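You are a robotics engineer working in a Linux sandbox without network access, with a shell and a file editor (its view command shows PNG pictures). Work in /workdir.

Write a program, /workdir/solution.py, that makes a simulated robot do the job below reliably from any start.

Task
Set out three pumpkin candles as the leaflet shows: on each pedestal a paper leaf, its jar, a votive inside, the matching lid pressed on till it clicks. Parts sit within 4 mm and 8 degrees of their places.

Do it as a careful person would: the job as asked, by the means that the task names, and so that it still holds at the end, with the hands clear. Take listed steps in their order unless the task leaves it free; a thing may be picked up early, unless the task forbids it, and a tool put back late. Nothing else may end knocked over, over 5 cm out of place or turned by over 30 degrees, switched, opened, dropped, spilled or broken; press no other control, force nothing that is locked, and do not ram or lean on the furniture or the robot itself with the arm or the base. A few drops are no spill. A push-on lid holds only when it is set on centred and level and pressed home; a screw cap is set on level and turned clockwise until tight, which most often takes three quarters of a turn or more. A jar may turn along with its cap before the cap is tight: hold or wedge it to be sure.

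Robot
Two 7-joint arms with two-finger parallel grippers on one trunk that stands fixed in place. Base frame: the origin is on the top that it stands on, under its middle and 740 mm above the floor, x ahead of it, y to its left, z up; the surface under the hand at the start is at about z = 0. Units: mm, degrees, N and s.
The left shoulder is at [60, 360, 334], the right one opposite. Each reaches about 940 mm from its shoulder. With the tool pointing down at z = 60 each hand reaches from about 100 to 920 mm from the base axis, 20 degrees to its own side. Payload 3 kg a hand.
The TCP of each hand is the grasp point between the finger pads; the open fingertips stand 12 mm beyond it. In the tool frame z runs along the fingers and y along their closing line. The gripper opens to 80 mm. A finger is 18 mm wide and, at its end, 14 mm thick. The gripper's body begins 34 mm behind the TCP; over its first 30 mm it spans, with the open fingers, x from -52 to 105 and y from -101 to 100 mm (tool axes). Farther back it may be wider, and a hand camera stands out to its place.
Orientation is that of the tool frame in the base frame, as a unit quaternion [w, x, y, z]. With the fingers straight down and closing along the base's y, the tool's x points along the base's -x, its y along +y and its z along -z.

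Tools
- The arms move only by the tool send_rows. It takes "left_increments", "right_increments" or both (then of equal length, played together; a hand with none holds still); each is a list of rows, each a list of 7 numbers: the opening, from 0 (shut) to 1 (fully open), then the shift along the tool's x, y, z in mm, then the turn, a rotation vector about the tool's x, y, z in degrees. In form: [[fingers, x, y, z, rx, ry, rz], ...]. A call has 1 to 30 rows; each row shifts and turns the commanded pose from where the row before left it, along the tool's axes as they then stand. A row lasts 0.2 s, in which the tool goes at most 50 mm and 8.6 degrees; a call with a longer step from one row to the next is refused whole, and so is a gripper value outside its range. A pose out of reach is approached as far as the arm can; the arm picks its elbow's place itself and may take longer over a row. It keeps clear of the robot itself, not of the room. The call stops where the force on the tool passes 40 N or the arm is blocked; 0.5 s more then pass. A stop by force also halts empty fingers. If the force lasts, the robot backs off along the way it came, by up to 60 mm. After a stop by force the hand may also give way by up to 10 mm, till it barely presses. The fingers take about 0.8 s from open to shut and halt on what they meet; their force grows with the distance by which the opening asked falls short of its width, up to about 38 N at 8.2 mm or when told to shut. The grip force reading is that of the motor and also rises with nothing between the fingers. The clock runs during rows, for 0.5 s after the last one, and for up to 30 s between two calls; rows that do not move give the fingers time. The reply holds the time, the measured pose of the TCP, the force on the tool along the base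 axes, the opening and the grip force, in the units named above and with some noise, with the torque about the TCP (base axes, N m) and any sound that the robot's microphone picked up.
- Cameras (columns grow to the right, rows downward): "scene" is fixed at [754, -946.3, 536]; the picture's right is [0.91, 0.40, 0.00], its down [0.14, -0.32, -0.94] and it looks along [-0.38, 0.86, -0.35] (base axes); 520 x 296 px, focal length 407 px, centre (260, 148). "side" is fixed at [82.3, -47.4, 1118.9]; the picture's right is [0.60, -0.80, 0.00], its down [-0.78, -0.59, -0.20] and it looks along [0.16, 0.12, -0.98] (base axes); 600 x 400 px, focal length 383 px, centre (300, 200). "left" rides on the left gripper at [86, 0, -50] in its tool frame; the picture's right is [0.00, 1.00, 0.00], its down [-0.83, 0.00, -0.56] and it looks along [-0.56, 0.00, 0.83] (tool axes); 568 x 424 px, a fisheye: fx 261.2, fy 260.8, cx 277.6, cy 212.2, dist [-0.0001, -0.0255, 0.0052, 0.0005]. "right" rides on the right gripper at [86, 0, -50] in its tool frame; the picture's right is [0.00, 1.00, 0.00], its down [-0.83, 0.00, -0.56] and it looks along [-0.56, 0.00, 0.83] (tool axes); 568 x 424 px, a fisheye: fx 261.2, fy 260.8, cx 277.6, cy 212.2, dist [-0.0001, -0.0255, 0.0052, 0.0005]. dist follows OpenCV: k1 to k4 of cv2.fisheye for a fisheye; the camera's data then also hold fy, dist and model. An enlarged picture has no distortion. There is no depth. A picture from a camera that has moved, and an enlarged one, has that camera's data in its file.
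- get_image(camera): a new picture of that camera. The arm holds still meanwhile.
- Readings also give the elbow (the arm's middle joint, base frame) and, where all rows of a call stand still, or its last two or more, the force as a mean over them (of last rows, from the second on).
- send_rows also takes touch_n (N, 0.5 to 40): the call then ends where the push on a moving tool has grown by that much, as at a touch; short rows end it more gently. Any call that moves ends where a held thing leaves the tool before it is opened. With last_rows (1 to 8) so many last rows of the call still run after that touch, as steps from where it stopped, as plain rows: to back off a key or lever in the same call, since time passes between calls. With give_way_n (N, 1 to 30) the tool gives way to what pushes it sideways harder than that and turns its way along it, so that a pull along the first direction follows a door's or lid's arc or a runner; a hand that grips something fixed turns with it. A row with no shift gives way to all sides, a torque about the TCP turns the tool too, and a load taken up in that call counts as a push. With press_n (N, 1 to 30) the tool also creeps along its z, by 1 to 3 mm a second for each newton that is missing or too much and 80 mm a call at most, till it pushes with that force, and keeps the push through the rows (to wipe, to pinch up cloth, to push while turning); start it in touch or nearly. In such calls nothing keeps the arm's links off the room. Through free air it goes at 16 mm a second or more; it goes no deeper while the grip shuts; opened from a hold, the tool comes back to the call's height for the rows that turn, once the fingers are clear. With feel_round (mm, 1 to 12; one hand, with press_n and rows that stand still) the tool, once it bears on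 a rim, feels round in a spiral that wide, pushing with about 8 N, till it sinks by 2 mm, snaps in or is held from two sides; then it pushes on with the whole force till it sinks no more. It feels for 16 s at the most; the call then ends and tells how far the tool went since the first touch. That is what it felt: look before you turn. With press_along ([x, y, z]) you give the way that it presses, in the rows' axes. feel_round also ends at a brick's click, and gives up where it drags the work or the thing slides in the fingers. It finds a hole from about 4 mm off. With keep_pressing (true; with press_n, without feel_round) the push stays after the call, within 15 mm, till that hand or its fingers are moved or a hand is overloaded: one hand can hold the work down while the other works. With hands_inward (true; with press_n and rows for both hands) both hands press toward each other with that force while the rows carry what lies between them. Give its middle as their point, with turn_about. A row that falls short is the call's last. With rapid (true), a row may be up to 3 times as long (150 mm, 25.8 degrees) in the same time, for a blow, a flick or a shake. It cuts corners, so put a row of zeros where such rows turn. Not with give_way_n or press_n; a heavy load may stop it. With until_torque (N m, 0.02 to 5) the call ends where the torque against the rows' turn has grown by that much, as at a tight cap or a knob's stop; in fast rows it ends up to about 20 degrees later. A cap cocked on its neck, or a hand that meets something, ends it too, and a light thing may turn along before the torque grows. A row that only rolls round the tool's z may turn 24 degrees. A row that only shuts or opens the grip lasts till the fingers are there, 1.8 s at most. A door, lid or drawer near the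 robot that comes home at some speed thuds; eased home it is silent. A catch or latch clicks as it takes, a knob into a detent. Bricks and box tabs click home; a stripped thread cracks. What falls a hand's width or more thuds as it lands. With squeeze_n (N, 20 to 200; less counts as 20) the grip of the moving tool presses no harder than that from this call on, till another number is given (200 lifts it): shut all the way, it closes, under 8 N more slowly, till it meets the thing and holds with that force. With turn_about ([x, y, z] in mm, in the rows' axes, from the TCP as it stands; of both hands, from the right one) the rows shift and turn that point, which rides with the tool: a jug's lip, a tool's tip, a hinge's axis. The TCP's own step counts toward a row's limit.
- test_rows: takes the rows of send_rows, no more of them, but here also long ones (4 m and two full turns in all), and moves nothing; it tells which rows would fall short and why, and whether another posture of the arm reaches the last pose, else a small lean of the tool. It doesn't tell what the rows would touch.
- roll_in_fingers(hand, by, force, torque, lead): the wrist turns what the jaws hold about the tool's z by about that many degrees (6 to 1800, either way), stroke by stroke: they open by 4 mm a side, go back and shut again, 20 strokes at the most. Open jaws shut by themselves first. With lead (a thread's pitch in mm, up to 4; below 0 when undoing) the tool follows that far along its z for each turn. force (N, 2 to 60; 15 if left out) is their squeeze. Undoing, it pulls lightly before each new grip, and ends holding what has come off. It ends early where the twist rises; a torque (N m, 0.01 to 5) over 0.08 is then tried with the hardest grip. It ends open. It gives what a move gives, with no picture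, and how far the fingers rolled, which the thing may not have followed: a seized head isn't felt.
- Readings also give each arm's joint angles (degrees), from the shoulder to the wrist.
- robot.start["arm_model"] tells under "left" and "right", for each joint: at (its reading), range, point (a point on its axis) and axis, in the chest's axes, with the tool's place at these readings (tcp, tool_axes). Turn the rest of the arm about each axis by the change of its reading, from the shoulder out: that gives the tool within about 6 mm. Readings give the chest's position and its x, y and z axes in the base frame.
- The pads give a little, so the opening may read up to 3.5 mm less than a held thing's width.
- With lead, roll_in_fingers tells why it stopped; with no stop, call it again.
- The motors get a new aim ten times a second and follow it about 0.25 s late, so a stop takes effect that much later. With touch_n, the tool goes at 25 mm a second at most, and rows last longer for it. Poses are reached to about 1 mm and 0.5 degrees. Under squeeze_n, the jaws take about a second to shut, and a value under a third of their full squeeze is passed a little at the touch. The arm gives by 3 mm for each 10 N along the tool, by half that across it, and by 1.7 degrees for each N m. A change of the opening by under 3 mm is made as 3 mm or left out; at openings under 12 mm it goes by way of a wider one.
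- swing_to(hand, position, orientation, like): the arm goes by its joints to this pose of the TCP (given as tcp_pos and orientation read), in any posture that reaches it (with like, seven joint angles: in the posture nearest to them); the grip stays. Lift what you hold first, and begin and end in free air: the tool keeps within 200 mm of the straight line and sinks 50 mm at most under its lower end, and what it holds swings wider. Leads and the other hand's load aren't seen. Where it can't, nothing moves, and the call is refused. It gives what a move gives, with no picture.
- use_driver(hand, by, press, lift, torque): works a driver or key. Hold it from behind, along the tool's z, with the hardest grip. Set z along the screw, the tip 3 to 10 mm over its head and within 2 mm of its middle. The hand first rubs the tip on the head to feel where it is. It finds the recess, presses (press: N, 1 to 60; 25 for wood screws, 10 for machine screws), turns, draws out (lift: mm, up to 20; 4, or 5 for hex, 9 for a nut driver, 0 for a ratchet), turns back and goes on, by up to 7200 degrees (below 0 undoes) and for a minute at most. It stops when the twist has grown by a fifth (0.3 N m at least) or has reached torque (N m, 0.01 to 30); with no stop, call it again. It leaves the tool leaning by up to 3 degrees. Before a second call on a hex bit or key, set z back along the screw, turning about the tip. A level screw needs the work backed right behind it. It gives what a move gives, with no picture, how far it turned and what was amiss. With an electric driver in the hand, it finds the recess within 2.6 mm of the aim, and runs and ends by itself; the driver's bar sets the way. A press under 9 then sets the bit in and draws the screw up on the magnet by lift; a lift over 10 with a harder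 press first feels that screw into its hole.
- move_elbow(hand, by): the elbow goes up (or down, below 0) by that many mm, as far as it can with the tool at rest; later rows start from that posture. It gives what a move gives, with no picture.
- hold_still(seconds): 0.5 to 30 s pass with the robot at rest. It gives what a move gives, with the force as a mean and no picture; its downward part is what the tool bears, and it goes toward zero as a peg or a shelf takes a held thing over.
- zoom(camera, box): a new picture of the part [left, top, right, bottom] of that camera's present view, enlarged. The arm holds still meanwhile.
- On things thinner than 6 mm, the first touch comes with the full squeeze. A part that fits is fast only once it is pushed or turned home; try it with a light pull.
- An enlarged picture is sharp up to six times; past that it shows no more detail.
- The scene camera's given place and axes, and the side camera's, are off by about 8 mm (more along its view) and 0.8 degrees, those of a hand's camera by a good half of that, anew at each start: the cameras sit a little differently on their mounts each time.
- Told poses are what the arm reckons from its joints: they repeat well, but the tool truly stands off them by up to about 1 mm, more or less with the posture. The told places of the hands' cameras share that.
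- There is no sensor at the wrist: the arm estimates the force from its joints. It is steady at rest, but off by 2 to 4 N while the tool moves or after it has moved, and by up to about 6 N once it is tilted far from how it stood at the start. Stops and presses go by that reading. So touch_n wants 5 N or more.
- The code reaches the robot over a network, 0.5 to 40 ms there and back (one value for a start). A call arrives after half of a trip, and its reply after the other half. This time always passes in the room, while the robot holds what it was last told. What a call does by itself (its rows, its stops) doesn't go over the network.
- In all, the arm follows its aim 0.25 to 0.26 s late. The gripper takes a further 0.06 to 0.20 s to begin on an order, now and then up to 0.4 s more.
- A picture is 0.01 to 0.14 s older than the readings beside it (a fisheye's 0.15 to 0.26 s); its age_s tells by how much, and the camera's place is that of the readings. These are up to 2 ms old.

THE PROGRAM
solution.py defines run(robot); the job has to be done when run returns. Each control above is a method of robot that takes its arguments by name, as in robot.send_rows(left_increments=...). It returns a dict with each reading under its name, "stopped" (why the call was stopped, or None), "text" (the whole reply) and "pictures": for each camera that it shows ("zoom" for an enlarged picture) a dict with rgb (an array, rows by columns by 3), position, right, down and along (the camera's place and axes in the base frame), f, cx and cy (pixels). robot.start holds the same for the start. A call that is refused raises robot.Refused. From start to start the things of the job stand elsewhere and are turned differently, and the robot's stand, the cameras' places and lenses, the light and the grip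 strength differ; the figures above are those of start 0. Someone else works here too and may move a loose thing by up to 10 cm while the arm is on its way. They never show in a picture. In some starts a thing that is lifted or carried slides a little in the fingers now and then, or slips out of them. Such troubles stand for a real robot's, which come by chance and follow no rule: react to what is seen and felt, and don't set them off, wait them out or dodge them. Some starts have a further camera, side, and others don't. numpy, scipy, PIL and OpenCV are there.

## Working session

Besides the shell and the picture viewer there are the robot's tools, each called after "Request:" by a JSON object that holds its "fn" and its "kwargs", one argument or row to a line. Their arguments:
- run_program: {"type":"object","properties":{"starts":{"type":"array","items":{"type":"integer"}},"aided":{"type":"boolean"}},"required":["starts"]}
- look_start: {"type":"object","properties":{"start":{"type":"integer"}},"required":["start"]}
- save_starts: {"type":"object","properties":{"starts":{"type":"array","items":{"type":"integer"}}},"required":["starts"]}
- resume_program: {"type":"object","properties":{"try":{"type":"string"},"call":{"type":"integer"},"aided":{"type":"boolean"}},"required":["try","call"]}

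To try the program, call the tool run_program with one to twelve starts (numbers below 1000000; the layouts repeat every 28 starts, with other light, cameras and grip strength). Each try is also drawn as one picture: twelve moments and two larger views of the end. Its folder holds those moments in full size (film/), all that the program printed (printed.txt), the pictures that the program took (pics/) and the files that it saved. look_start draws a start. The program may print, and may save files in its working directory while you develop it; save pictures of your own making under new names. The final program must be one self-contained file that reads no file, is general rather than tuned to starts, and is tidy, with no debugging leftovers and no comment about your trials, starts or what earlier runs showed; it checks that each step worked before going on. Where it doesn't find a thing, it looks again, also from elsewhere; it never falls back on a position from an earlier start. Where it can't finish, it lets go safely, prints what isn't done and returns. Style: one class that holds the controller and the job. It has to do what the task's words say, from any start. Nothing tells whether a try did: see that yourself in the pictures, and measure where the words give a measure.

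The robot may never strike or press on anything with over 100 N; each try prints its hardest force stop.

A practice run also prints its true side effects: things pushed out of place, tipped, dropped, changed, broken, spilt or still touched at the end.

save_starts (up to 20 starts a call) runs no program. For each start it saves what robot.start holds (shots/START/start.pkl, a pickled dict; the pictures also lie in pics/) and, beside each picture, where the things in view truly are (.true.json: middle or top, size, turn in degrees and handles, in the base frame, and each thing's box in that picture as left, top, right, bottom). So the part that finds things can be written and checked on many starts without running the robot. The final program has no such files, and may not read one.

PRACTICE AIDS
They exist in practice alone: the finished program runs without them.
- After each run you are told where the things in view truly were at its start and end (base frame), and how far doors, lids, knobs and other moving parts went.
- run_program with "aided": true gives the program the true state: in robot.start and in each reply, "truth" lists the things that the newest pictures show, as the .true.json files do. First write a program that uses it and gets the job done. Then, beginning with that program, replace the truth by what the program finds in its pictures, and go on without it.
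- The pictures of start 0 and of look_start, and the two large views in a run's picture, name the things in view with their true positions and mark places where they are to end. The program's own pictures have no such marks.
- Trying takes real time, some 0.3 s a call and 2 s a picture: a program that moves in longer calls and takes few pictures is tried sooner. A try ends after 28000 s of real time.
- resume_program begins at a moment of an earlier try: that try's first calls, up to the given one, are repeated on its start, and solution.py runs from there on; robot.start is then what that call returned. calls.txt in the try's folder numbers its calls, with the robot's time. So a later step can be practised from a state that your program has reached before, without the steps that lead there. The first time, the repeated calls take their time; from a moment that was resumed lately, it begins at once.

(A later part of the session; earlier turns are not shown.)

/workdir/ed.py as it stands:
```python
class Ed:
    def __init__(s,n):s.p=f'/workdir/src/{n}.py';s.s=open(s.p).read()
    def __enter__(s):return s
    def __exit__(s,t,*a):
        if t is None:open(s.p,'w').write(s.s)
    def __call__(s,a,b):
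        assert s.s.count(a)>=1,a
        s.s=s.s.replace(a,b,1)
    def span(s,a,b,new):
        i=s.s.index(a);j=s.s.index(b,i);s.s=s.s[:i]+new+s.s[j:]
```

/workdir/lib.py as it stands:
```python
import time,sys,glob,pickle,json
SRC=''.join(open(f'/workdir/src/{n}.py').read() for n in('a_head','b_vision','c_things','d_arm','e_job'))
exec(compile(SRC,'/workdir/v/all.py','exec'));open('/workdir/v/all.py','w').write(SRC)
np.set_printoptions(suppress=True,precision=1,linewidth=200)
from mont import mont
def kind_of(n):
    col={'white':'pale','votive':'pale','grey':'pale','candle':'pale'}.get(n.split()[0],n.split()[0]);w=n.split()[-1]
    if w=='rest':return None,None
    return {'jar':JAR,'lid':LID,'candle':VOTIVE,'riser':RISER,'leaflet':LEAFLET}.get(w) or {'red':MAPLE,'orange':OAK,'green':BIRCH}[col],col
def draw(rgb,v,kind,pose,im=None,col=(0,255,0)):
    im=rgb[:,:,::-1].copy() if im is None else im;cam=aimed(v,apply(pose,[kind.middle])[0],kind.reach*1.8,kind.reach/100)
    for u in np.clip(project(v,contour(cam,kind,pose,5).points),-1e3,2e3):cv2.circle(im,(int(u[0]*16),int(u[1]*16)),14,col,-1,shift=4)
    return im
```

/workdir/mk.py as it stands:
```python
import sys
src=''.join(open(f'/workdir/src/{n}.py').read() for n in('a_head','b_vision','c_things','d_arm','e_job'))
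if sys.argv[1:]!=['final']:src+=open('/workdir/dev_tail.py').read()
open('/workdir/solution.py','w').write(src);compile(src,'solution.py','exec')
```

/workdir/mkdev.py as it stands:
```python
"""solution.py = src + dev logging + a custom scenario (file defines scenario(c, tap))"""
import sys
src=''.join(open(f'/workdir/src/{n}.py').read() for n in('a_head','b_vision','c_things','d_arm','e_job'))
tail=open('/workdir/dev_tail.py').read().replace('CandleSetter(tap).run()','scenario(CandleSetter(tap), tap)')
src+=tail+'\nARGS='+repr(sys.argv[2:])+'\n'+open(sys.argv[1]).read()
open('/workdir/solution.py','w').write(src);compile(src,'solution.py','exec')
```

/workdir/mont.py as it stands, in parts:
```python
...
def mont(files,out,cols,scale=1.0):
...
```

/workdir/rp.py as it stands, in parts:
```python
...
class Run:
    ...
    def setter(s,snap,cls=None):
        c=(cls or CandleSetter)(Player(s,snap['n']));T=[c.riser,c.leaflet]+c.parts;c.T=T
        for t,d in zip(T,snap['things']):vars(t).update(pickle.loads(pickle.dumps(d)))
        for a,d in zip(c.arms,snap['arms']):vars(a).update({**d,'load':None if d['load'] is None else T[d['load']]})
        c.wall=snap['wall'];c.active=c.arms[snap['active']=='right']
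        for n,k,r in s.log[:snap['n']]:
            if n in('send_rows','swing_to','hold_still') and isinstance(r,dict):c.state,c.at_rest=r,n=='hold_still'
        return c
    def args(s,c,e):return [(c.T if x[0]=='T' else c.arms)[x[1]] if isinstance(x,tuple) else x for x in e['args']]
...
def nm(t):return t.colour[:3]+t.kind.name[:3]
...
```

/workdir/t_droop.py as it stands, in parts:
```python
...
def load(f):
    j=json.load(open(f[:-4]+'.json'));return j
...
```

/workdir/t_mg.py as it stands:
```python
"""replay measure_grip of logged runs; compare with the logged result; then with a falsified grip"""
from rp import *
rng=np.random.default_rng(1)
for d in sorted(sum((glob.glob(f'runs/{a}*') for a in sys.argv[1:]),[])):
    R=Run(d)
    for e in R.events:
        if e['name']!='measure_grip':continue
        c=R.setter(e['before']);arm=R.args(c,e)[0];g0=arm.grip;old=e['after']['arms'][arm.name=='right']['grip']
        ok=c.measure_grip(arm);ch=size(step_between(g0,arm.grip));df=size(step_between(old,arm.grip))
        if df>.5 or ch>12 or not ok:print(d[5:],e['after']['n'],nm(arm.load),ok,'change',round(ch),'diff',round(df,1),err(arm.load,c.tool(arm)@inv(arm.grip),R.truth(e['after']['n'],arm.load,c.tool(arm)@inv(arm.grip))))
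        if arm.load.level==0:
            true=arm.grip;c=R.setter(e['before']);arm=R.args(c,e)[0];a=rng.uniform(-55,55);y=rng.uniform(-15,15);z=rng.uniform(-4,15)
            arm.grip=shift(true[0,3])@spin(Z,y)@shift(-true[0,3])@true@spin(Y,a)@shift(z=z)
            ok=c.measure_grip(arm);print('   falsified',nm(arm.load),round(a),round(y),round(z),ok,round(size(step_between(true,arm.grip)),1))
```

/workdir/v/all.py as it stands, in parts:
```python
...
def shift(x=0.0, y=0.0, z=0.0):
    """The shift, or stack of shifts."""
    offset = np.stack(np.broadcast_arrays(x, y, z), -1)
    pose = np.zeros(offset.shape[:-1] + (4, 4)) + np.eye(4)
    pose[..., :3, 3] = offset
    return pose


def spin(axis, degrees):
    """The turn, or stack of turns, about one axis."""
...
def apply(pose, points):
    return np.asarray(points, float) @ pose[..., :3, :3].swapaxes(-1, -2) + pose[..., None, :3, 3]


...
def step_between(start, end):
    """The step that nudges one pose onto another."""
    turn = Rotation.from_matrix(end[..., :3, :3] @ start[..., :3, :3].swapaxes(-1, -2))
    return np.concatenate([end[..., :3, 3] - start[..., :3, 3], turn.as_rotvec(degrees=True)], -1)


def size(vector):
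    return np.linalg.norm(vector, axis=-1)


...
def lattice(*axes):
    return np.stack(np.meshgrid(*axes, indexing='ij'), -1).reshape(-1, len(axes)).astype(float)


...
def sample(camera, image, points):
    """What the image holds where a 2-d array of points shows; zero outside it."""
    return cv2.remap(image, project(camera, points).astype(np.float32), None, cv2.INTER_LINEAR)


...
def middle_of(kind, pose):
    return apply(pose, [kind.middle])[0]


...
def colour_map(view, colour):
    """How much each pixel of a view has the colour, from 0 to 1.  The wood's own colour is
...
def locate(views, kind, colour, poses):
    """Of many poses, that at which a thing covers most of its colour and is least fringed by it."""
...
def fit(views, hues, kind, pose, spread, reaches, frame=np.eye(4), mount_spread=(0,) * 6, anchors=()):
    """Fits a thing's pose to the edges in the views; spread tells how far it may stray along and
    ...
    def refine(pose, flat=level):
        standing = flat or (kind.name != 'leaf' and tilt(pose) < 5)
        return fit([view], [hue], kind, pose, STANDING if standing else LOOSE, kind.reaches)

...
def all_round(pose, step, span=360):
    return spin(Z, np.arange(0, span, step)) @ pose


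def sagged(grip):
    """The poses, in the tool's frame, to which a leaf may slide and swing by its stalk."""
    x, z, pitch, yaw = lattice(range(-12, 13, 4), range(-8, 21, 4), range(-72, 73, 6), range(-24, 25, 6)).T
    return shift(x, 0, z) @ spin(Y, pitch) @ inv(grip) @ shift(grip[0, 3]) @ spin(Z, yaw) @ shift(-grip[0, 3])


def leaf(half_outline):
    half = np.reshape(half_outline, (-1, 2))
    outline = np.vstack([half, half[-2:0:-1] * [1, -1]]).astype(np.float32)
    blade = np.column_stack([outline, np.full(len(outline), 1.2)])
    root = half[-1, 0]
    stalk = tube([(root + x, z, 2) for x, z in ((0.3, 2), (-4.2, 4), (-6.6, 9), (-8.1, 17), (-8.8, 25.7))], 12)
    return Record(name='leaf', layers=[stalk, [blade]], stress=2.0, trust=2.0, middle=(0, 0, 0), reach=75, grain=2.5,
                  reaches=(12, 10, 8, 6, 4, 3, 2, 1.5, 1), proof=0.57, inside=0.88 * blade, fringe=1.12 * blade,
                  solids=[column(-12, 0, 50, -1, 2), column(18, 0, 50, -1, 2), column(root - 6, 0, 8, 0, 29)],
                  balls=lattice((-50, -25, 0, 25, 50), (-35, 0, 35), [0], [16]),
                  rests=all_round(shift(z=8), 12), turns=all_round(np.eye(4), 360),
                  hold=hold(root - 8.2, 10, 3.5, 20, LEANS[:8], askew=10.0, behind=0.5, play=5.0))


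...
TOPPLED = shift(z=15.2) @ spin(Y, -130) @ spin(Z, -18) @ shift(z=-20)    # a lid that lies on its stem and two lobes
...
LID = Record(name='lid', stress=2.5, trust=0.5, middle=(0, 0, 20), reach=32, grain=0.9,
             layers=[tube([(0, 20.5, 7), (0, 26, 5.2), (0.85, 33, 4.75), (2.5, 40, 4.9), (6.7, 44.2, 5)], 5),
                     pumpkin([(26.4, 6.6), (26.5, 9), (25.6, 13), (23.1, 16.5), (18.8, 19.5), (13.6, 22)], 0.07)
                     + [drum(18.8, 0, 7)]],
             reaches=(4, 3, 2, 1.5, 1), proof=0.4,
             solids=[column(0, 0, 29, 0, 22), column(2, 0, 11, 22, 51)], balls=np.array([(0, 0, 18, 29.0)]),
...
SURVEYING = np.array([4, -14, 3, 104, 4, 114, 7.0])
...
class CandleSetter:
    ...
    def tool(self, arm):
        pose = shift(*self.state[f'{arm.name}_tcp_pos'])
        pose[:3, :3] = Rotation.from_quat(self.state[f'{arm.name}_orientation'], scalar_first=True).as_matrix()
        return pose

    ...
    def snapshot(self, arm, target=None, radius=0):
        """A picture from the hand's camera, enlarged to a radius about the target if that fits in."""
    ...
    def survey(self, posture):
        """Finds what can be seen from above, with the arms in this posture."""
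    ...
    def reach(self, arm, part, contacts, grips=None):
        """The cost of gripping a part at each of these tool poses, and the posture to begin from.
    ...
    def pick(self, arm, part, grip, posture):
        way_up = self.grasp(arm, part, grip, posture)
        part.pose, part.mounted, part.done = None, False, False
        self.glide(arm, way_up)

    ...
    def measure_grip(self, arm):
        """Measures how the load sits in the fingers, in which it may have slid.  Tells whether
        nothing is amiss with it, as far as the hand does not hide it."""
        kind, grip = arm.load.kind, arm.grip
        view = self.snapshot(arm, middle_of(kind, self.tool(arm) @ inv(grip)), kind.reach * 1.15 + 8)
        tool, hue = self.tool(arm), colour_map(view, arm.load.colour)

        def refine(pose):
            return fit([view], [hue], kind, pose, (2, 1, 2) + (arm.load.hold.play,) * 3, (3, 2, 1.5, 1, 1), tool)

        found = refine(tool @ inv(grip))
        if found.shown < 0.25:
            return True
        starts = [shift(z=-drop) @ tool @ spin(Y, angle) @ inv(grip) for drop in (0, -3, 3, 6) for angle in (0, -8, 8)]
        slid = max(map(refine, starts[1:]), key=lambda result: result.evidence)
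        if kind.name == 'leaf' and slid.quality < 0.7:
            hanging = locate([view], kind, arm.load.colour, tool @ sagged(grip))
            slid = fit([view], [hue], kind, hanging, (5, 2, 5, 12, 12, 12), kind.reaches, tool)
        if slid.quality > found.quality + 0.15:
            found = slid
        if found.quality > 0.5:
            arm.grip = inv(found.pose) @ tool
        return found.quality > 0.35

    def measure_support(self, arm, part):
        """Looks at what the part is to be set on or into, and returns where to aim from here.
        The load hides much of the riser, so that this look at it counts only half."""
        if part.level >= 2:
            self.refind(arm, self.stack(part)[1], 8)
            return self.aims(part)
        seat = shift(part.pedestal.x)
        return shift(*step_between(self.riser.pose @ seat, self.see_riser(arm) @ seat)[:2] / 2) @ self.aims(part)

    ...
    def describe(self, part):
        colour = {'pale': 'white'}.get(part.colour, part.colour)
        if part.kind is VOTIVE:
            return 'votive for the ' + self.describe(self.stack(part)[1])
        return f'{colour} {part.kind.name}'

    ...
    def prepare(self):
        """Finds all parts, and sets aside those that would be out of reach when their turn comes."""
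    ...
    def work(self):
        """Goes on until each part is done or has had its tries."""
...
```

```bash
cd /workdir && cat > t_mg3.py <<'E'
from rp import *
rng=np.random.default_rng(1);out=[]
for d in sorted(sum((glob.glob(f'runs/{a}*') for a in sys.argv[1:]),[])):
    R=Run(d)
    for e in R.events:
        if e['name']!='measure_grip':continue
        c=R.setter(e['before']);arm=R.args(c,e)[0]
        if arm.load.level or arm.grip[0,0]<0:continue
        kind,grip=arm.load.kind,e['after']['arms'][arm.name=='right']['grip']
        view=c.snapshot(arm);tool,hue=c.tool(arm),colour_map(view,arm.load.colour)
        if view.dist is None:continue
        true=tool@inv(grip);row=[]
        g=shift(grip[0,3])@spin(Z,rng.uniform(-12,12))@shift(-grip[0,3])@grip@spin(Y,rng.uniform(-45,45))@shift(rng.uniform(-4,4),0,rng.uniform(-3,12))
        p=locate([view],kind,arm.load.colour,tool@sagged(g));row.append(size(step_between(p,true)))
        F=[fit([view],[hue],kind,p,s,r,tool) for s,r in(((5,2,5,12,12,12),kind.reaches),((3,1,3,5,5,5),(6,4,3,2,1.5,1)),((3,1,3,5,5,5),kind.reaches))]
        for base in (p,F[0].pose):
            F.append(max((fit([view],[hue],kind,shift(z=-dr)@tool@spin(Y,a)@inv(tool)@base,(2,1,2,5,5,5),(3,2,1.5,1,1),tool) for dr in(0,-3,3,6) for a in(0,-8,8)),key=lambda f:f.evidence))
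        F.append(max((fit([view],[hue],kind,tool@spin(Y,a)@inv(tool)@p@shift(x),(5,2,5,12,12,12),(6,4,3,2,1.5,1),tool) for x in(0,-4,4) for a in(0,-8,8)),key=lambda f:f.evidence))
        row+=[size(step_between(f.pose,true)) for f in F];print(nm(arm.load),np.array(row),np.array([f.quality for f in F])*100)
E
(python t_mg3.py 030 029 > v/r1.txt 2>&1 & python t_mg3.py 032 034 > v/r2.txt 2>&1; wait); cat v/r1.txt v/r2.txt | sort | awk '/gre/ || NR%3==0'
```

```text
grelea [ 8.5  1.5  9.2  8.6 10.6  1.6  1.4] [85.5 49.  46.3 39.4 88.3 85.8]
grelea [10.5  8.5  9.5  9.9  8.4  6.3  1.7] [57.9 53.9 58.4 58.4 59.3 68.8]
grelea [11.5 15.3 13.4 10.4 14.1 12.9  0.1] [58.1 51.7 55.2 50.9 59.1 84.8]
grelea [11.6 16.5 15.4 15.4 15.3 29.8 24.4] [58.8 60.7 59.  63.8 63.3 60.8]
grelea [12.1 10.5 10.6 10.2 17.2 13.   0.3] [50.6 51.4 51.2 54.1 56.9 79.3]
grelea [13.2 11.8 12.1 11.8 17.4  9.3  9.5] [50.1 50.6 50.5 56.1 57.3 54.6]
grelea [13.3  9.8 10.7 10.4 12.2  9.   0.4] [51.7 49.  52.3 52.6 56.4 76.2]
grelea [13.3 14.4 13.  13.  12.6 14.4  0.5] [52.8 50.9 50.8 51.  53.9 78.4]
grelea [13.4 16.6 16.1 16.7 28.7 16.5 16.6] [59.3 57.9 59.3 53.9 59.1 60.8]
grelea [14.  14.8 15.2 15.  23.9 15.4 14.8] [58.7 42.9 60.3 57.6 62.4 62.4]
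grelea [15.  14.8 14.2 15.1 16.6 12.7 14.5] [52.8 52.1 50.2 45.9 57.5 56.2]
grelea [15.2 11.1 11.3 11.3 15.9  8.8 16.1] [48.1 48.8 51.  53.  53.5 55.6]
grelea [15.5 15.1 14.7 14.7 17.2 14.6  9.3] [45.3 49.7 50.5 44.2 46.1 53.8]
grelea [16.3 16.5 16.1 15.4 16.5 16.9 16.1] [51.1 49.8 50.  50.4 52.6 54.2]
grelea [16.5  9.8 18.  18.  16.4  9.7 15.7] [51.8 43.6 48.3 52.6 54.1 54.7]
grelea [17.5 15.9 17.1 18.2 16.6 15.4 11.6] [44.7 41.1 38.7 45.2 44.6 48.5]
grelea [5.4 0.2 6.  0.9 8.1 0.9 0.8] [76.9 45.4 72.9 47.1 78.5 80.2]
grelea [5.8 2.4 7.1 7.1 6.7 2.  4. ] [62.4 57.9 58.1 56.7 72.6 56.7]
grelea [6.6 0.6 0.5 0.7 1.2 0.6 0.6] [73.6 70.7 70.9 70.  72.9 74. ]
grelea [7.9 0.3 0.7 0.8 0.9 0.1 0.2] [84.6 83.6 83.6 81.6 84.3 85.3]
oralea [ 6.9  0.6  6.2  4.  22.6  0.4  0.6] [89.9 43.9 60.5 46.3 89.9 89.9]
oralea [11.2  0.3 10.3 10.7 11.4  0.   0.3] [91.8 39.  39.8 42.3 92.2 91.7]
oralea [2.7 0.3 0.4 0.4 0.4 0.4 0.3] [87.4 87.9 87.9 87.6 87.3 87.5]
oralea [3.4 0.1 0.2 0.2 0.1 0.1 0.1] [90.  90.6 90.6 90.6 90.  90. ]
oralea [4.9 0.4 3.4 3.3 8.8 0.2 0.5] [80.  52.1 57.9 59.1 85.9 81.4]
oralea [5.9 0.2 0.8 0.8 6.4 0.1 0.2] [91.9 88.9 88.6 53.4 91.6 91.9]
oralea [7.6 0.1 0.3 0.3 2.5 0.1 0.1] [91.6 90.4 90.4 64.4 91.6 91.5]
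redlea [ 8.   0.1  0.2  0.2 12.5  0.   0.1] [90.7 90.  90.  65.5 90.8 90.7]
redlea [4.7 0.3 0.3 0.3 0.3 0.3 0.3] [91.8 91.6 91.6 91.7 92.  91.8]
redlea [5.1 0.  0.1 0.1 0.1 0.1 0.1] [92.4 91.8 91.8 91.9 92.4 92.4]
redlea [5.5 0.  0.2 0.2 0.2 0.1 0.2] [91.6 91.  91.  91.  91.7 91.6]
redlea [5.9 0.1 0.3 0.3 0.3 0.  0.1] [91.4 91.  91.  91.  91.6 91.5]
redlea [6.2 0.1 0.4 0.4 3.8 0.1 0.1] [90.4 89.2 89.2 58.7 90.4 90.4]
redlea [6.9 0.1 0.3 0.3 6.4 0.  0.1] [94.4 93.8 93.8 60.8 94.4 94.4]
redlea [8.6 0.1 0.2 0.2 9.6 0.2 0. ] [93.3 92.5 92.5 50.7 93.5 93.5]
```

```bash
cd /workdir && cat > t_mg3.py <<'E'
from rp import *
rng=np.random.default_rng(1);out=[]
for d in sorted(sum((glob.glob(f'runs/{a}*') for a in sys.argv[1:]),[])):
    R=Run(d)
    for e in R.events:
        if e['name']!='measure_grip':continue
        c=R.setter(e['before']);arm=R.args(c,e)[0]
        if arm.load.level or arm.grip[0,0]<0:continue
        kind,grip=arm.load.kind,e['after']['arms'][arm.name=='right']['grip']
        view=c.snapshot(arm);tool,hue=c.tool(arm),colour_map(view,arm.load.colour)
        if view.dist is None:continue
        true=tool@inv(grip);row=[];F=[];B=kind.layers[-1][0]
        g=shift(grip[0,3])@spin(Z,rng.uniform(-12,12))@shift(-grip[0,3])@grip@spin(Y,rng.uniform(-45,45))@shift(rng.uniform(-4,4),0,rng.uniform(-3,12))
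        for s in ((.12,),(.06,),(.04,.12),(.03,.07,.14)):
            K=Record(inside=np.vstack([B*(1-a) for a in s]),fringe=np.vstack([B*(1+a) for a in s]))
            p=locate([view],K,arm.load.colour,tool@sagged(g));row.append(size(step_between(p,true)))
            F.append(fit([view],[hue],kind,p,(5,2,5,12,12,12),kind.reaches,tool))
        row2=[size(step_between(f.pose,true)) for f in F];print(nm(arm.load),np.array(row),np.array(row2),np.array([f.quality for f in F])*100)
E
(python t_mg3.py 030 029 > v/r1.txt 2>&1 & python t_mg3.py 032 034 > v/r2.txt 2>&1; wait); cat v/r1.txt v/r2.txt | sort | awk '/gre/ || NR%5==0'
```

```text
grelea [ 5.4 11.2 11.2 11.2] [0.2 8.8 8.8 8.8] [76.9 49.  49.  49. ]
grelea [ 5.8  6.1  4.8 18.7] [ 2.4  5.6  1.8 20.5] [62.4 63.2 64.1 54.6]
grelea [10.5  4.6 10.4 10.4] [8.5 0.3 7.  7. ] [57.9 83.8 57.7 57.7]
grelea [11.5  6.3  5.   5. ] [15.3  0.1  0.3  0.3] [58.1 84.6 84.2 84.2]
grelea [11.6 11.3 11.3 17.5] [16.5 12.1 12.1 14.1] [58.8 52.5 52.5 54.4]
grelea [12.1 12.1 12.1 12.1] [10.5 10.5 10.5 10.5] [50.6 50.6 50.6 50.6]
grelea [13.2  4.3 12.4 12.4] [11.8  0.2  9.3  9.3] [50.1 78.9 57.1 57.1]
grelea [13.3  7.5 13.3  7.5] [14.4  0.5 14.4  0.5] [52.8 78.3 52.8 78.3]
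grelea [13.3 10.1 13.3 13.3] [9.8 9.5 9.8 9.8] [51.7 53.6 51.7 51.7]
grelea [13.4 18.4 18.4 18.4] [16.6 16.8 16.8 16.8] [59.3 60.9 60.9 60.9]
grelea [14.   4.7  5.6  5.6] [14.8  0.3  0.4  0.4] [58.7 80.9 80.5 80.5]
grelea [15.   4.4  9.2  9.2] [14.8  1.5  1.7  1.7] [52.8 77.5 78.6 78.6]
grelea [15.2 15.2 15.2 15.2] [11.1 11.1 11.1 11.1] [48.1 48.1 48.1 48.1]
grelea [15.5 15.6 14.3 14.3] [15.1 12.1 11.9 11.9] [45.3 58.8 58.4 58.4]
grelea [16.3  5.8  5.8  5.8] [16.5  0.4  0.4  0.4] [51.1 81.1 81.1 81.1]
grelea [16.5 18.4 16.5 14. ] [ 9.8 17.3  9.8 13. ] [51.8 49.3 51.8 53.3]
grelea [17.5  7.  17.5 11. ] [15.9  7.2 15.9  8.7] [44.7 53.7 44.7 51.2]
grelea [6.6 2.7 2.7 2.7] [0.6 0.5 0.5 0.5] [73.6 72.7 72.7 72.7]
grelea [7.9 7.9 7.9 7.9] [0.3 0.3 0.3 0.3] [84.6 84.6 84.6 84.6]
grelea [8.5 7.6 7.6 7.6] [1.5 2.2 2.2 2.2] [85.5 87.7 87.7 87.7]
oralea [11.2 11.2 11.2 11.2] [0.3 0.3 0.3 0.3] [91.8 91.8 91.8 91.8]
oralea [3.4 1.3 1.3 1.3] [0.1 0.1 0.1 0.1] [90. 90. 90. 90.]
oralea [5.1 3.4 3.4 3.4] [0.1 0.1 0.1 0.1] [88.6 88.7 88.7 88.7]
oralea [9.7 9.7 9.7 9.7] [0.3 0.3 0.3 0.3] [89.5 89.5 89.5 89.5]
redlea [4.9 4.9 4.9 4.9] [0. 0. 0. 0.] [94.5 94.5 94.5 94.5]
redlea [5.5 5.5 5.5 5.5] [0. 0. 0. 0.] [92.1 92.1 92.1 92.1]
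redlea [6.2 5.6 5.6 5.6] [0.1 0.1 0.1 0.1] [90.4 90.3 90.3 90.3]
redlea [7.7 1.8 1.8 1.8] [0.1 0.  0.  0. ] [91.5 91.6 91.6 91.6]
```

```bash
cd /workdir && python - <<'E'
from ed import Ed
with Ed('c_things') as r:
    r("inside=0.88 * blade, fringe=1.12 * blade","inside=0.94 * blade, fringe=1.06 * blade")
with Ed('e_job') as r:
    r.span('''        found = refine(tool @ inv(grip))
''','''    def measure_support''','''        found = refine(tool @ inv(grip))
        hidden = found.shown < 0.25
        fits = [found] + [refine(shift(z=-drop) @ tool @ spin(Y, angle) @ inv(grip))
                          for drop, angle in lattice((0, -3, 3, 6), (0, -8, 8))[1:] if not hidden]
        if kind.name == 'leaf':
            hanging = locate([view], kind, arm.load.colour, tool @ sagged(grip))
            fits.append(fit([view], [hue], kind, hanging, (5, 2, 5, 12, 12, 12), kind.reaches, tool))
        slid = max(fits, key=lambda result: result.evidence)
        if slid.shown > 0.25 and slid.quality > (0.7 if hidden else found.quality + 0.15):
            found = slid
        elif hidden:
            return True
        if found.quality > 0.5:
            arm.grip = inv(found.pose) @ tool
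        return found.quality > 0.35

''')
E
sed -i 's/if arm.load.level==0:/if arm.load.level==0 and arm.grip[0,0]>0:/' t_mg.py
(python t_mg.py 030 029 > v/r1.txt 2>&1 & python t_mg.py 032 034 > v/r2.txt 2>&1; wait); cat v/r1.txt v/r2.txt | awk '!/falsified/ || $NF>2'; grep -c falsified v/r1.txt v/r2.txt
```

```text
   falsified grelea -19 9 2 True 9.8
   falsified redlea -25 -10 14 True 26.2
   falsified grelea -51 1 5 True 50.9
   falsified oralea -48 4 12 True 49.8
   falsified grelea -39 10 9 True 41.2
030_start246 67 redlea True change 28 diff 27.9   0.9  0.6  0.5 y  0.2 t 23/23
030_start248 118 oralea True change 56 diff 56.3  24.3  6.5-45.1 y -2.1 t 55/0
   falsified grelea -15 -2 3 True 14.8
   falsified grelea -19 9 2 True 20.7
   falsified grelea -39 10 9 True 40.9
v/r1.txt:43
v/r2.txt:21
```

```bash
cd /workdir && python - <<'E'
from rp import *
R=Run('030_start248');e=[e for e in R.events if e['name']=='measure_grip' and e['after']['n']==118][0]
c=R.setter(e['before']);arm=R.args(c,e)[0];kind,grip=arm.load.kind,arm.grip
view=c.snapshot(arm,middle_of(kind,c.tool(arm)@inv(grip)),kind.reach*1.15+8);tool,hue=c.tool(arm),colour_map(view,arm.load.colour)
h=fit([view],[hue],kind,locate([view],kind,arm.load.colour,tool@sagged(grip)),(5,2,5,12,12,12),kind.reaches,tool)
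print(h.shown,h.quality,h.evidence)
rgb=c.robot.last['rgb'];mont([draw(rgb,view,kind,h.pose),cv2.cvtColor((hue*155+view.open*100).astype(np.uint8),8)],'v/a.png',2)
E
```

```text
0.2941176470588235 0.9936121150458486 97.04855943555063
```

View /workdir/v/a.png

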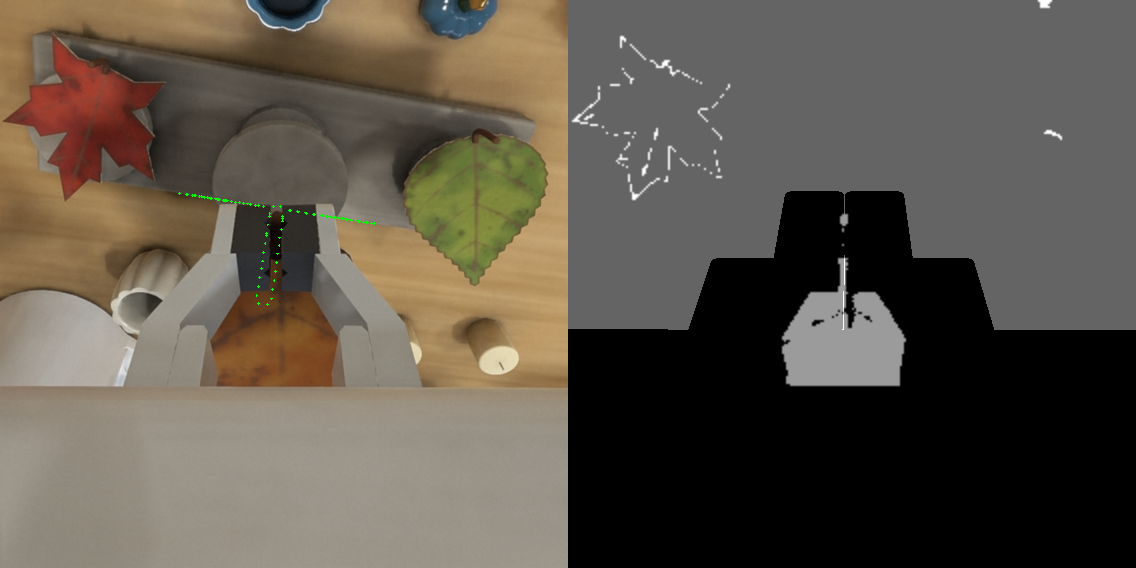

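```bash
cd /workdir && python - <<'E'
from ed import Ed
with Ed('e_job') as r:
    r('''            fits.append(fit([view], [hue], kind, hanging, (5, 2, 5, 12, 12, 12), kind.reaches, tool))
''','''            if sample(view, hue * view.open, apply(hanging, kind.inside)[None]).mean() > 0.3:
                fits.append(fit([view], [hue], kind, hanging, (5, 2, 5, 12, 12, 12), kind.reaches, tool))
''')
E
(python t_mg.py 030 029 > v/r1.txt 2>&1 & python t_mg.py 032 034 027 > v/r2.txt 2>&1; wait); cat v/r1.txt v/r2.txt | awk '!/falsified/ || $NF>2'; grep -c falsified v/r1.txt v/r2.txt
```

```text
   falsified grelea -19 9 2 True 9.8
   falsified redlea -25 -10 14 True 26.2
   falsified grelea -51 1 5 True 50.9
   falsified oralea -48 4 12 True 49.8
   falsified grelea -39 10 9 True 41.2
030_start246 67 redlea True change 28 diff 27.9   0.9  0.6  0.5 y  0.2 t 23/23
   falsified grelea -15 -2 3 True 14.8
   falsified grelea -19 9 2 True 20.7
   falsified grelea -25 -10 14 True 11.4
   falsified grelea -25 -15 8 True 17.1
v/r1.txt:43
v/r2.txt:48
```

```bash
cd /workdir && cat > s_sag.py <<'E'
def scenario(c, tap):
    rng = np.random.default_rng(int(abs(tap.start['left_tcp_pos'][0]) * 10)); pick = c.pick; seen = []
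    def fake(arm, part, grip, posture):
        if part.level == 0 and not any(p is part for p in seen):
            for th in rng.uniform(25, 52, 6):
                turn = spin(Y, th * np.sign(grip[0, 0])); real = grip @ turn
                cost, b = c.reach(arm, part, (part.pose @ real)[None], real[None])
                if np.isfinite(cost[0]):
                    pick(arm, part, real, b[0]); arm.grip = arm.grip @ inv(turn); seen.append(part)
                    print('sag', c.describe(part), round(th), np.sign(grip[0, 0])); return
        pick(arm, part, grip, posture)
    c.pick = fake
    c.survey(SURVEYING); c.prepare()
    for p in c.parts[3:]: p.tries = 99
    c.work(); print([(c.describe(p), p.done) for p in c.parts[:3]])
E
python mkdev.py s_sag.py
```

```text
(no output)
```

Request:
{"fn": "run_program", "kwargs": {
  "starts": [1302,1307,1316,1320],
  "aided": true
}}

```text
start 1302: the program ran to its end; ended at 164 s after 132 calls; force stops 0; side effects: none; picture: runs/039_start1302/film.png
truly, at the start (base frame, mm): grey candle riser middle [347.0, 95.0, 38.0], turned -91.0 degrees; red maple paper leaf middle [583.0, 434.0, 27.0], turned -135.0 degrees; white pumpkin jar middle [135.0, 11.0, 24.0], turned 164.0 degrees; votive candle middle [400.0, -216.0, 19.0], turned 36.0 degrees; orange oak paper leaf middle [195.0, 260.0, 14.0], turned -119.0 degrees; blue pumpkin jar middle [472.0, 0.0, 24.0], turned -134.0 degrees; votive candle middle [177.0, -202.0, 19.0], turned 56.0 degrees; green birch paper leaf middle [415.0, 426.0, 30.0], turned -102.0 degrees; orange pumpkin jar middle [233.0, -78.0, 24.0], turned -60.0 degrees; votive candle middle [236.0, 114.0, 19.0], turned 104.0 degrees; white jar lid middle [77.0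, -97.0, 25.0], turned 178.0 degrees; blue jar lid middle [390.0, -333.0, 25.0], turned -97.0 degrees; orange jar lid middle [389.0, -142.0, 25.0], turned 104.0 degrees; candle leaflet middle [667.0, 54.0, 133.0], turned -94.0 degrees
truly, at the end (base frame, mm): grey candle riser middle [347.0, 95.0, 38.0], turned -91.0 degrees; red maple paper leaf middle [345.0, 231.0, 54.0], turned 164.0 degrees; white pumpkin jar middle [135.0, 11.0, 24.0], turned 164.0 degrees; votive candle middle [400.0, -216.0, 19.0], turned 36.0 degrees; orange oak paper leaf middle [345.0, 96.0, 89.0], turned -171.0 degrees; blue pumpkin jar middle [472.0, 0.0, 24.0], turned -134.0 degrees; votive candle middle [177.0, -202.0, 19.0], turned 56.0 degrees; green birch paper leaf middle [340.0, -42.0, 70.0], turned -161.0 degrees; orange pumpkin jar middle [233.0, -78.0, 24.0], turned -60.0 degrees; votive candle middle [236.0, 114.0, 19.0], turned 104.0 degrees; white jar lid middle [77.0, -97.0, 25.0], turned 178.0 degrees; blue jar lid middle [390.0, -333.0, 25.0], turned -97.0 degrees; orange jar lid middle [389.0, -142.0, 25.0], turned 104.0 degrees; candle leaflet middle [667.0, 54.0, 133.0], turned -94.0 degrees; leaf rest middle [420.0, 430.0, 8.0], turned -104.0 degrees
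[('red leaf', np.True_), ('green leaf', np.True_), ('orange leaf', np.True_)]

start 1307: the program ran to its end; ended at 516 s after 375 calls; force stops 0; side effects: none; picture: runs/039_start1307/film.png
truly, at the start (base frame, mm): grey candle riser middle [217.0, 241.0, 38.0], turned -87.0 degrees; red maple paper leaf middle [517.0, 612.0, 24.0], turned 145.0 degrees; white pumpkin jar middle [132.0, -129.0, 24.0], turned 64.0 degrees; votive candle middle [416.0, -189.0, 19.0], turned -120.0 degrees; orange oak paper leaf middle [106.0, 518.0, 22.0], turned -9.0 degrees; blue pumpkin jar middle [364.0, 301.0, 24.0], turned 113.0 degrees; votive candle middle [415.0, -53.0, 19.0], turned 84.0 degrees; green birch paper leaf middle [319.0, 584.0, 26.0], turned 96.0 degrees; orange pumpkin jar middle [63.0, 208.0, 24.0], turned 177.0 degrees; votive candle middle [79.0, 50.0, 19.0], turned -99.0 degrees; white jar lid middle [333.0, -86.0, 25.0], turned 55.0 degrees; blue jar lid middle [179.0, -234.0, 25.0], turned 137.0 degrees; orange jar lid middle [360.0, 77.0, 25.0], turned 40.0 degrees; candle leaflet middle [556.0, 217.0, 133.0], turned -89.0 degrees; leaf rest middle [329.0, 539.0, 8.0], turned -80.0 degrees
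truly, at the end (base frame, mm): grey candle riser middle [217.0, 241.0, 38.0], turned -87.0 degrees; red maple paper leaf middle [208.0, 378.0, 54.0], turned 164.0 degrees; white pumpkin jar middle [132.0, -129.0, 24.0], turned 64.0 degrees; votive candle middle [416.0, -189.0, 19.0], turned -120.0 degrees; orange oak paper leaf middle [217.0, 241.0, 89.0], turned -167.0 degrees; blue pumpkin jar middle [364.0, 301.0, 24.0], turned 113.0 degrees; votive candle middle [415.0, -53.0, 19.0], turned 84.0 degrees; green birch paper leaf middle [220.0, 105.0, 70.0], turned -157.0 degrees; orange pumpkin jar middle [544.0, -137.0, 24.0], turned 120.0 degrees; votive candle middle [331.0, -302.0, 19.0], turned -169.0 degrees; white jar lid middle [333.0, -86.0, 25.0], turned 55.0 degrees; blue jar lid middle [179.0, -234.0, 25.0], turned 137.0 degrees; orange jar lid middle [360.0, 77.0, 25.0], turned 40.0 degrees; leaf rest middle [329.0, 539.0, 8.0], turned -80.0 degrees; candle leaflet middle [556.0, 217.0, 133.0], turned -89.0 degrees
red leaf: the fingers did not close on it
red leaf: the red leaf is not where it was
sag green leaf 26 1.0
green leaf: it has slid in the fingers
orange leaf: the way down is not clear
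sag orange leaf 31 1.0
orange leaf: it has slid in the fingers
orange leaf: it cannot be set down from this grip
orange leaf: it cannot be set down from this grip
sag red leaf 44 1.0
red leaf: it has slid in the fingers
red leaf: it cannot be set down from this grip
red leaf: it cannot be set down from this grip
red leaf: it sits 2.6 mm and 4 degrees off
red leaf: it sits 2.3 mm and 4 degrees off
[('red leaf', np.True_), ('green leaf', np.True_), ('orange leaf', np.True_)]

start 1316: the program ran to its end; ended at 221 s after 169 calls; force stops 0; side effects: none; picture: runs/039_start1316/film.png
truly, at the start (base frame, mm): grey candle riser middle [307.0, 115.0, 38.0], turned -82.0 degrees; red maple paper leaf middle [457.0, 587.0, 25.0], turned 130.0 degrees; white pumpkin jar middle [160.0, 246.0, 24.0], turned 56.0 degrees; votive candle middle [123.0, 124.0, 19.0], turned 7.0 degrees; orange oak paper leaf middle [89.0, 584.0, 23.0], turned 135.0 degrees; blue pumpkin jar middle [526.0, -145.0, 24.0], turned 133.0 degrees; votive candle middle [156.0, -117.0, 19.0], turned -82.0 degrees; green birch paper leaf middle [210.0, 399.0, 14.0], turned -90.0 degrees; orange pumpkin jar middle [431.0, 440.0, 24.0], turned 61.0 degrees; votive candle middle [296.0, -121.0, 19.0], turned 30.0 degrees; white jar lid middle [491.0, 211.0, 25.0], turned 132.0 degrees; blue jar lid middle [628.0, -141.0, 25.0], turned 16.0 degrees; orange jar lid middle [473.0, -10.0, 25.0], turned 5.0 degrees; candle leaflet middle [660.0, 176.0, 133.0], turned -94.0 degrees
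truly, at the end (base frame, mm): grey candle riser middle [307.0, 115.0, 38.0], turned -82.0 degrees; red maple paper leaf middle [284.0, 248.0, 54.0], turned 174.0 degrees; white pumpkin jar middle [543.0, -336.0, 24.0], turned 66.0 degrees; votive candle middle [123.0, 124.0, 19.0], turned 7.0 degrees; orange oak paper leaf middle [307.0, 114.0, 89.0], turned -161.0 degrees; blue pumpkin jar middle [526.0, -145.0, 24.0], turned 133.0 degrees; votive candle middle [156.0, -117.0, 19.0], turned -82.0 degrees; green birch paper leaf middle [322.0, -21.0, 70.0], turned -151.0 degrees; orange pumpkin jar middle [431.0, 440.0, 24.0], turned 61.0 degrees; votive candle middle [296.0, -121.0, 19.0], turned 30.0 degrees; white jar lid middle [491.0, 211.0, 25.0], turned 132.0 degrees; blue jar lid middle [628.0, -141.0, 25.0], turned 16.0 degrees; orange jar lid middle [473.0, -10.0, 25.0], turned 5.0 degrees; candle leaflet middle [660.0, 176.0, 133.0], turned -94.0 degrees
[('red leaf', np.True_), ('green leaf', np.True_), ('orange leaf', np.True_)]

start 1320: the program ran to its end; ended at 257 s after 197 calls; force stops 0; side effects: none; picture: runs/039_start1320/film.png
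truly, at the start (base frame, mm): grey candle riser middle [335.0, 156.0, 38.0], turned -88.0 degrees; red maple paper leaf middle [521.0, 490.0, 23.0], turned -81.0 degrees; white pumpkin jar middle [194.0, 316.0, 29.0], turned -70.0 degrees; votive candle middle [332.0, -124.0, 19.0], turned -72.0 degrees; orange oak paper leaf middle [113.0, 518.0, 24.0], turned -63.0 degrees; blue pumpkin jar middle [172.0, 197.0, 24.0], turned -48.0 degrees; votive candle middle [144.0, -39.0, 19.0], turned 28.0 degrees; green birch paper leaf middle [350.0, 482.0, 26.0], turned -105.0 degrees; orange pumpkin jar middle [202.0, 88.0, 24.0], turned 112.0 degrees; votive candle middle [241.0, -271.0, 19.0], turned 112.0 degrees; white jar lid middle [409.0, -205.0, 25.0], turned -34.0 degrees; blue jar lid middle [454.0, 37.0, 25.0], turned -39.0 degrees; orange jar lid middle [586.0, -223.0, 25.0], turned 161.0 degrees; candle leaflet middle [641.0, 156.0, 133.0], turned -101.0 degrees
truly, at the end (base frame, mm): grey candle riser middle [335.0, 156.0, 38.0], turned -88.0 degrees; red maple paper leaf middle [325.0, 292.0, 54.0], turned 168.0 degrees; white pumpkin jar middle [484.0, -339.0, 29.0], turned -168.0 degrees; votive candle middle [332.0, -124.0, 19.0], turned -72.0 degrees; orange oak paper leaf middle [335.0, 157.0, 89.0], turned -167.0 degrees; blue pumpkin jar middle [172.0, 197.0, 24.0], turned -48.0 degrees; votive candle middle [144.0, -39.0, 19.0], turned 28.0 degrees; green birch paper leaf middle [335.0, 19.0, 70.0], turned -157.0 degrees; orange pumpkin jar middle [202.0, 88.0, 24.0], turned 112.0 degrees; votive candle middle [241.0, -271.0, 19.0], turned 112.0 degrees; white jar lid middle [409.0, -205.0, 25.0], turned -34.0 degrees; blue jar lid middle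 [454.0, 37.0, 25.0], turned -39.0 degrees; orange jar lid middle [586.0, -223.0, 25.0], turned 161.0 degrees; candle leaflet middle [641.0, 156.0, 133.0], turned -101.0 degrees
white jar: no grip reaches it
sag red leaf 27 1.0
red leaf: it has slid in the fingers
sag green leaf 46 1.0
green leaf: it has slid in the fingers
green leaf: it cannot be set down from this grip
green leaf: it cannot be set down from this grip
green leaf: it cannot be set down from this grip
green leaf: it cannot be set down from this grip
green leaf: the green leaf is not where it was
[('red leaf', np.True_), ('green leaf', np.True_), ('orange leaf', np.True_)]
```

```bash
cd /workdir && python - <<'E'
import glob,json,collections
seen={}
for f in glob.glob('shots/*/pics/*.true.json')+glob.glob('shots/*/*.true.json'):
    s=int(f.split('/')[1]);d=json.load(open(f));T=d if isinstance(d,list) else d.get('things',d.get('truth'))
    for t in T:
        if t.get('tilt',0)>25 and 'leaflet' not in t['name']:seen.setdefault(s%28,set()).add((t['name'],t['tilt']))
print(sorted({int(f.split('/')[1])%28 for f in glob.glob('shots/*')}))
for k in sorted(seen):print(k,seen[k])
E
```

```text
[0, 1, 2, 3, 4, 5, 6, 7, 8, 9, 10, 11, 12, 13, 14, 15, 16, 17, 18, 19, 20, 21, 22, 23, 24, 25, 26, 27]
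4 {('white pumpkin jar', 86)}
```

```bash
cd /workdir && python - <<'E'
from ed import Ed
with Ed('e_job') as r:
    r('''        """Notes that a part is no longer where it was.  A lid may then have toppled, too."""
        part.pose, part.mounted, part.done = None, False, False
        if part.kind is LID:
            part.rests = np.vstack([LID.rests, all_round(TOPPLED, 10)])
''','''        """Notes that a part is no longer where it was."""
        part.pose, part.mounted, part.done = None, False, False
''')
    r('''        """Takes a part one move nearer to its place, or only aside to an open spot."""
''','''        """Takes a part one move nearer to its place, or only aside to an open spot."""
        if part.kind is LID:    # if it is missing from now on, it may have toppled
            part.rests = np.vstack([LID.rests, all_round(TOPPLED, 10)])
''')
E
cp -r src src_040; python mk.py
```

```text
(no output)
```

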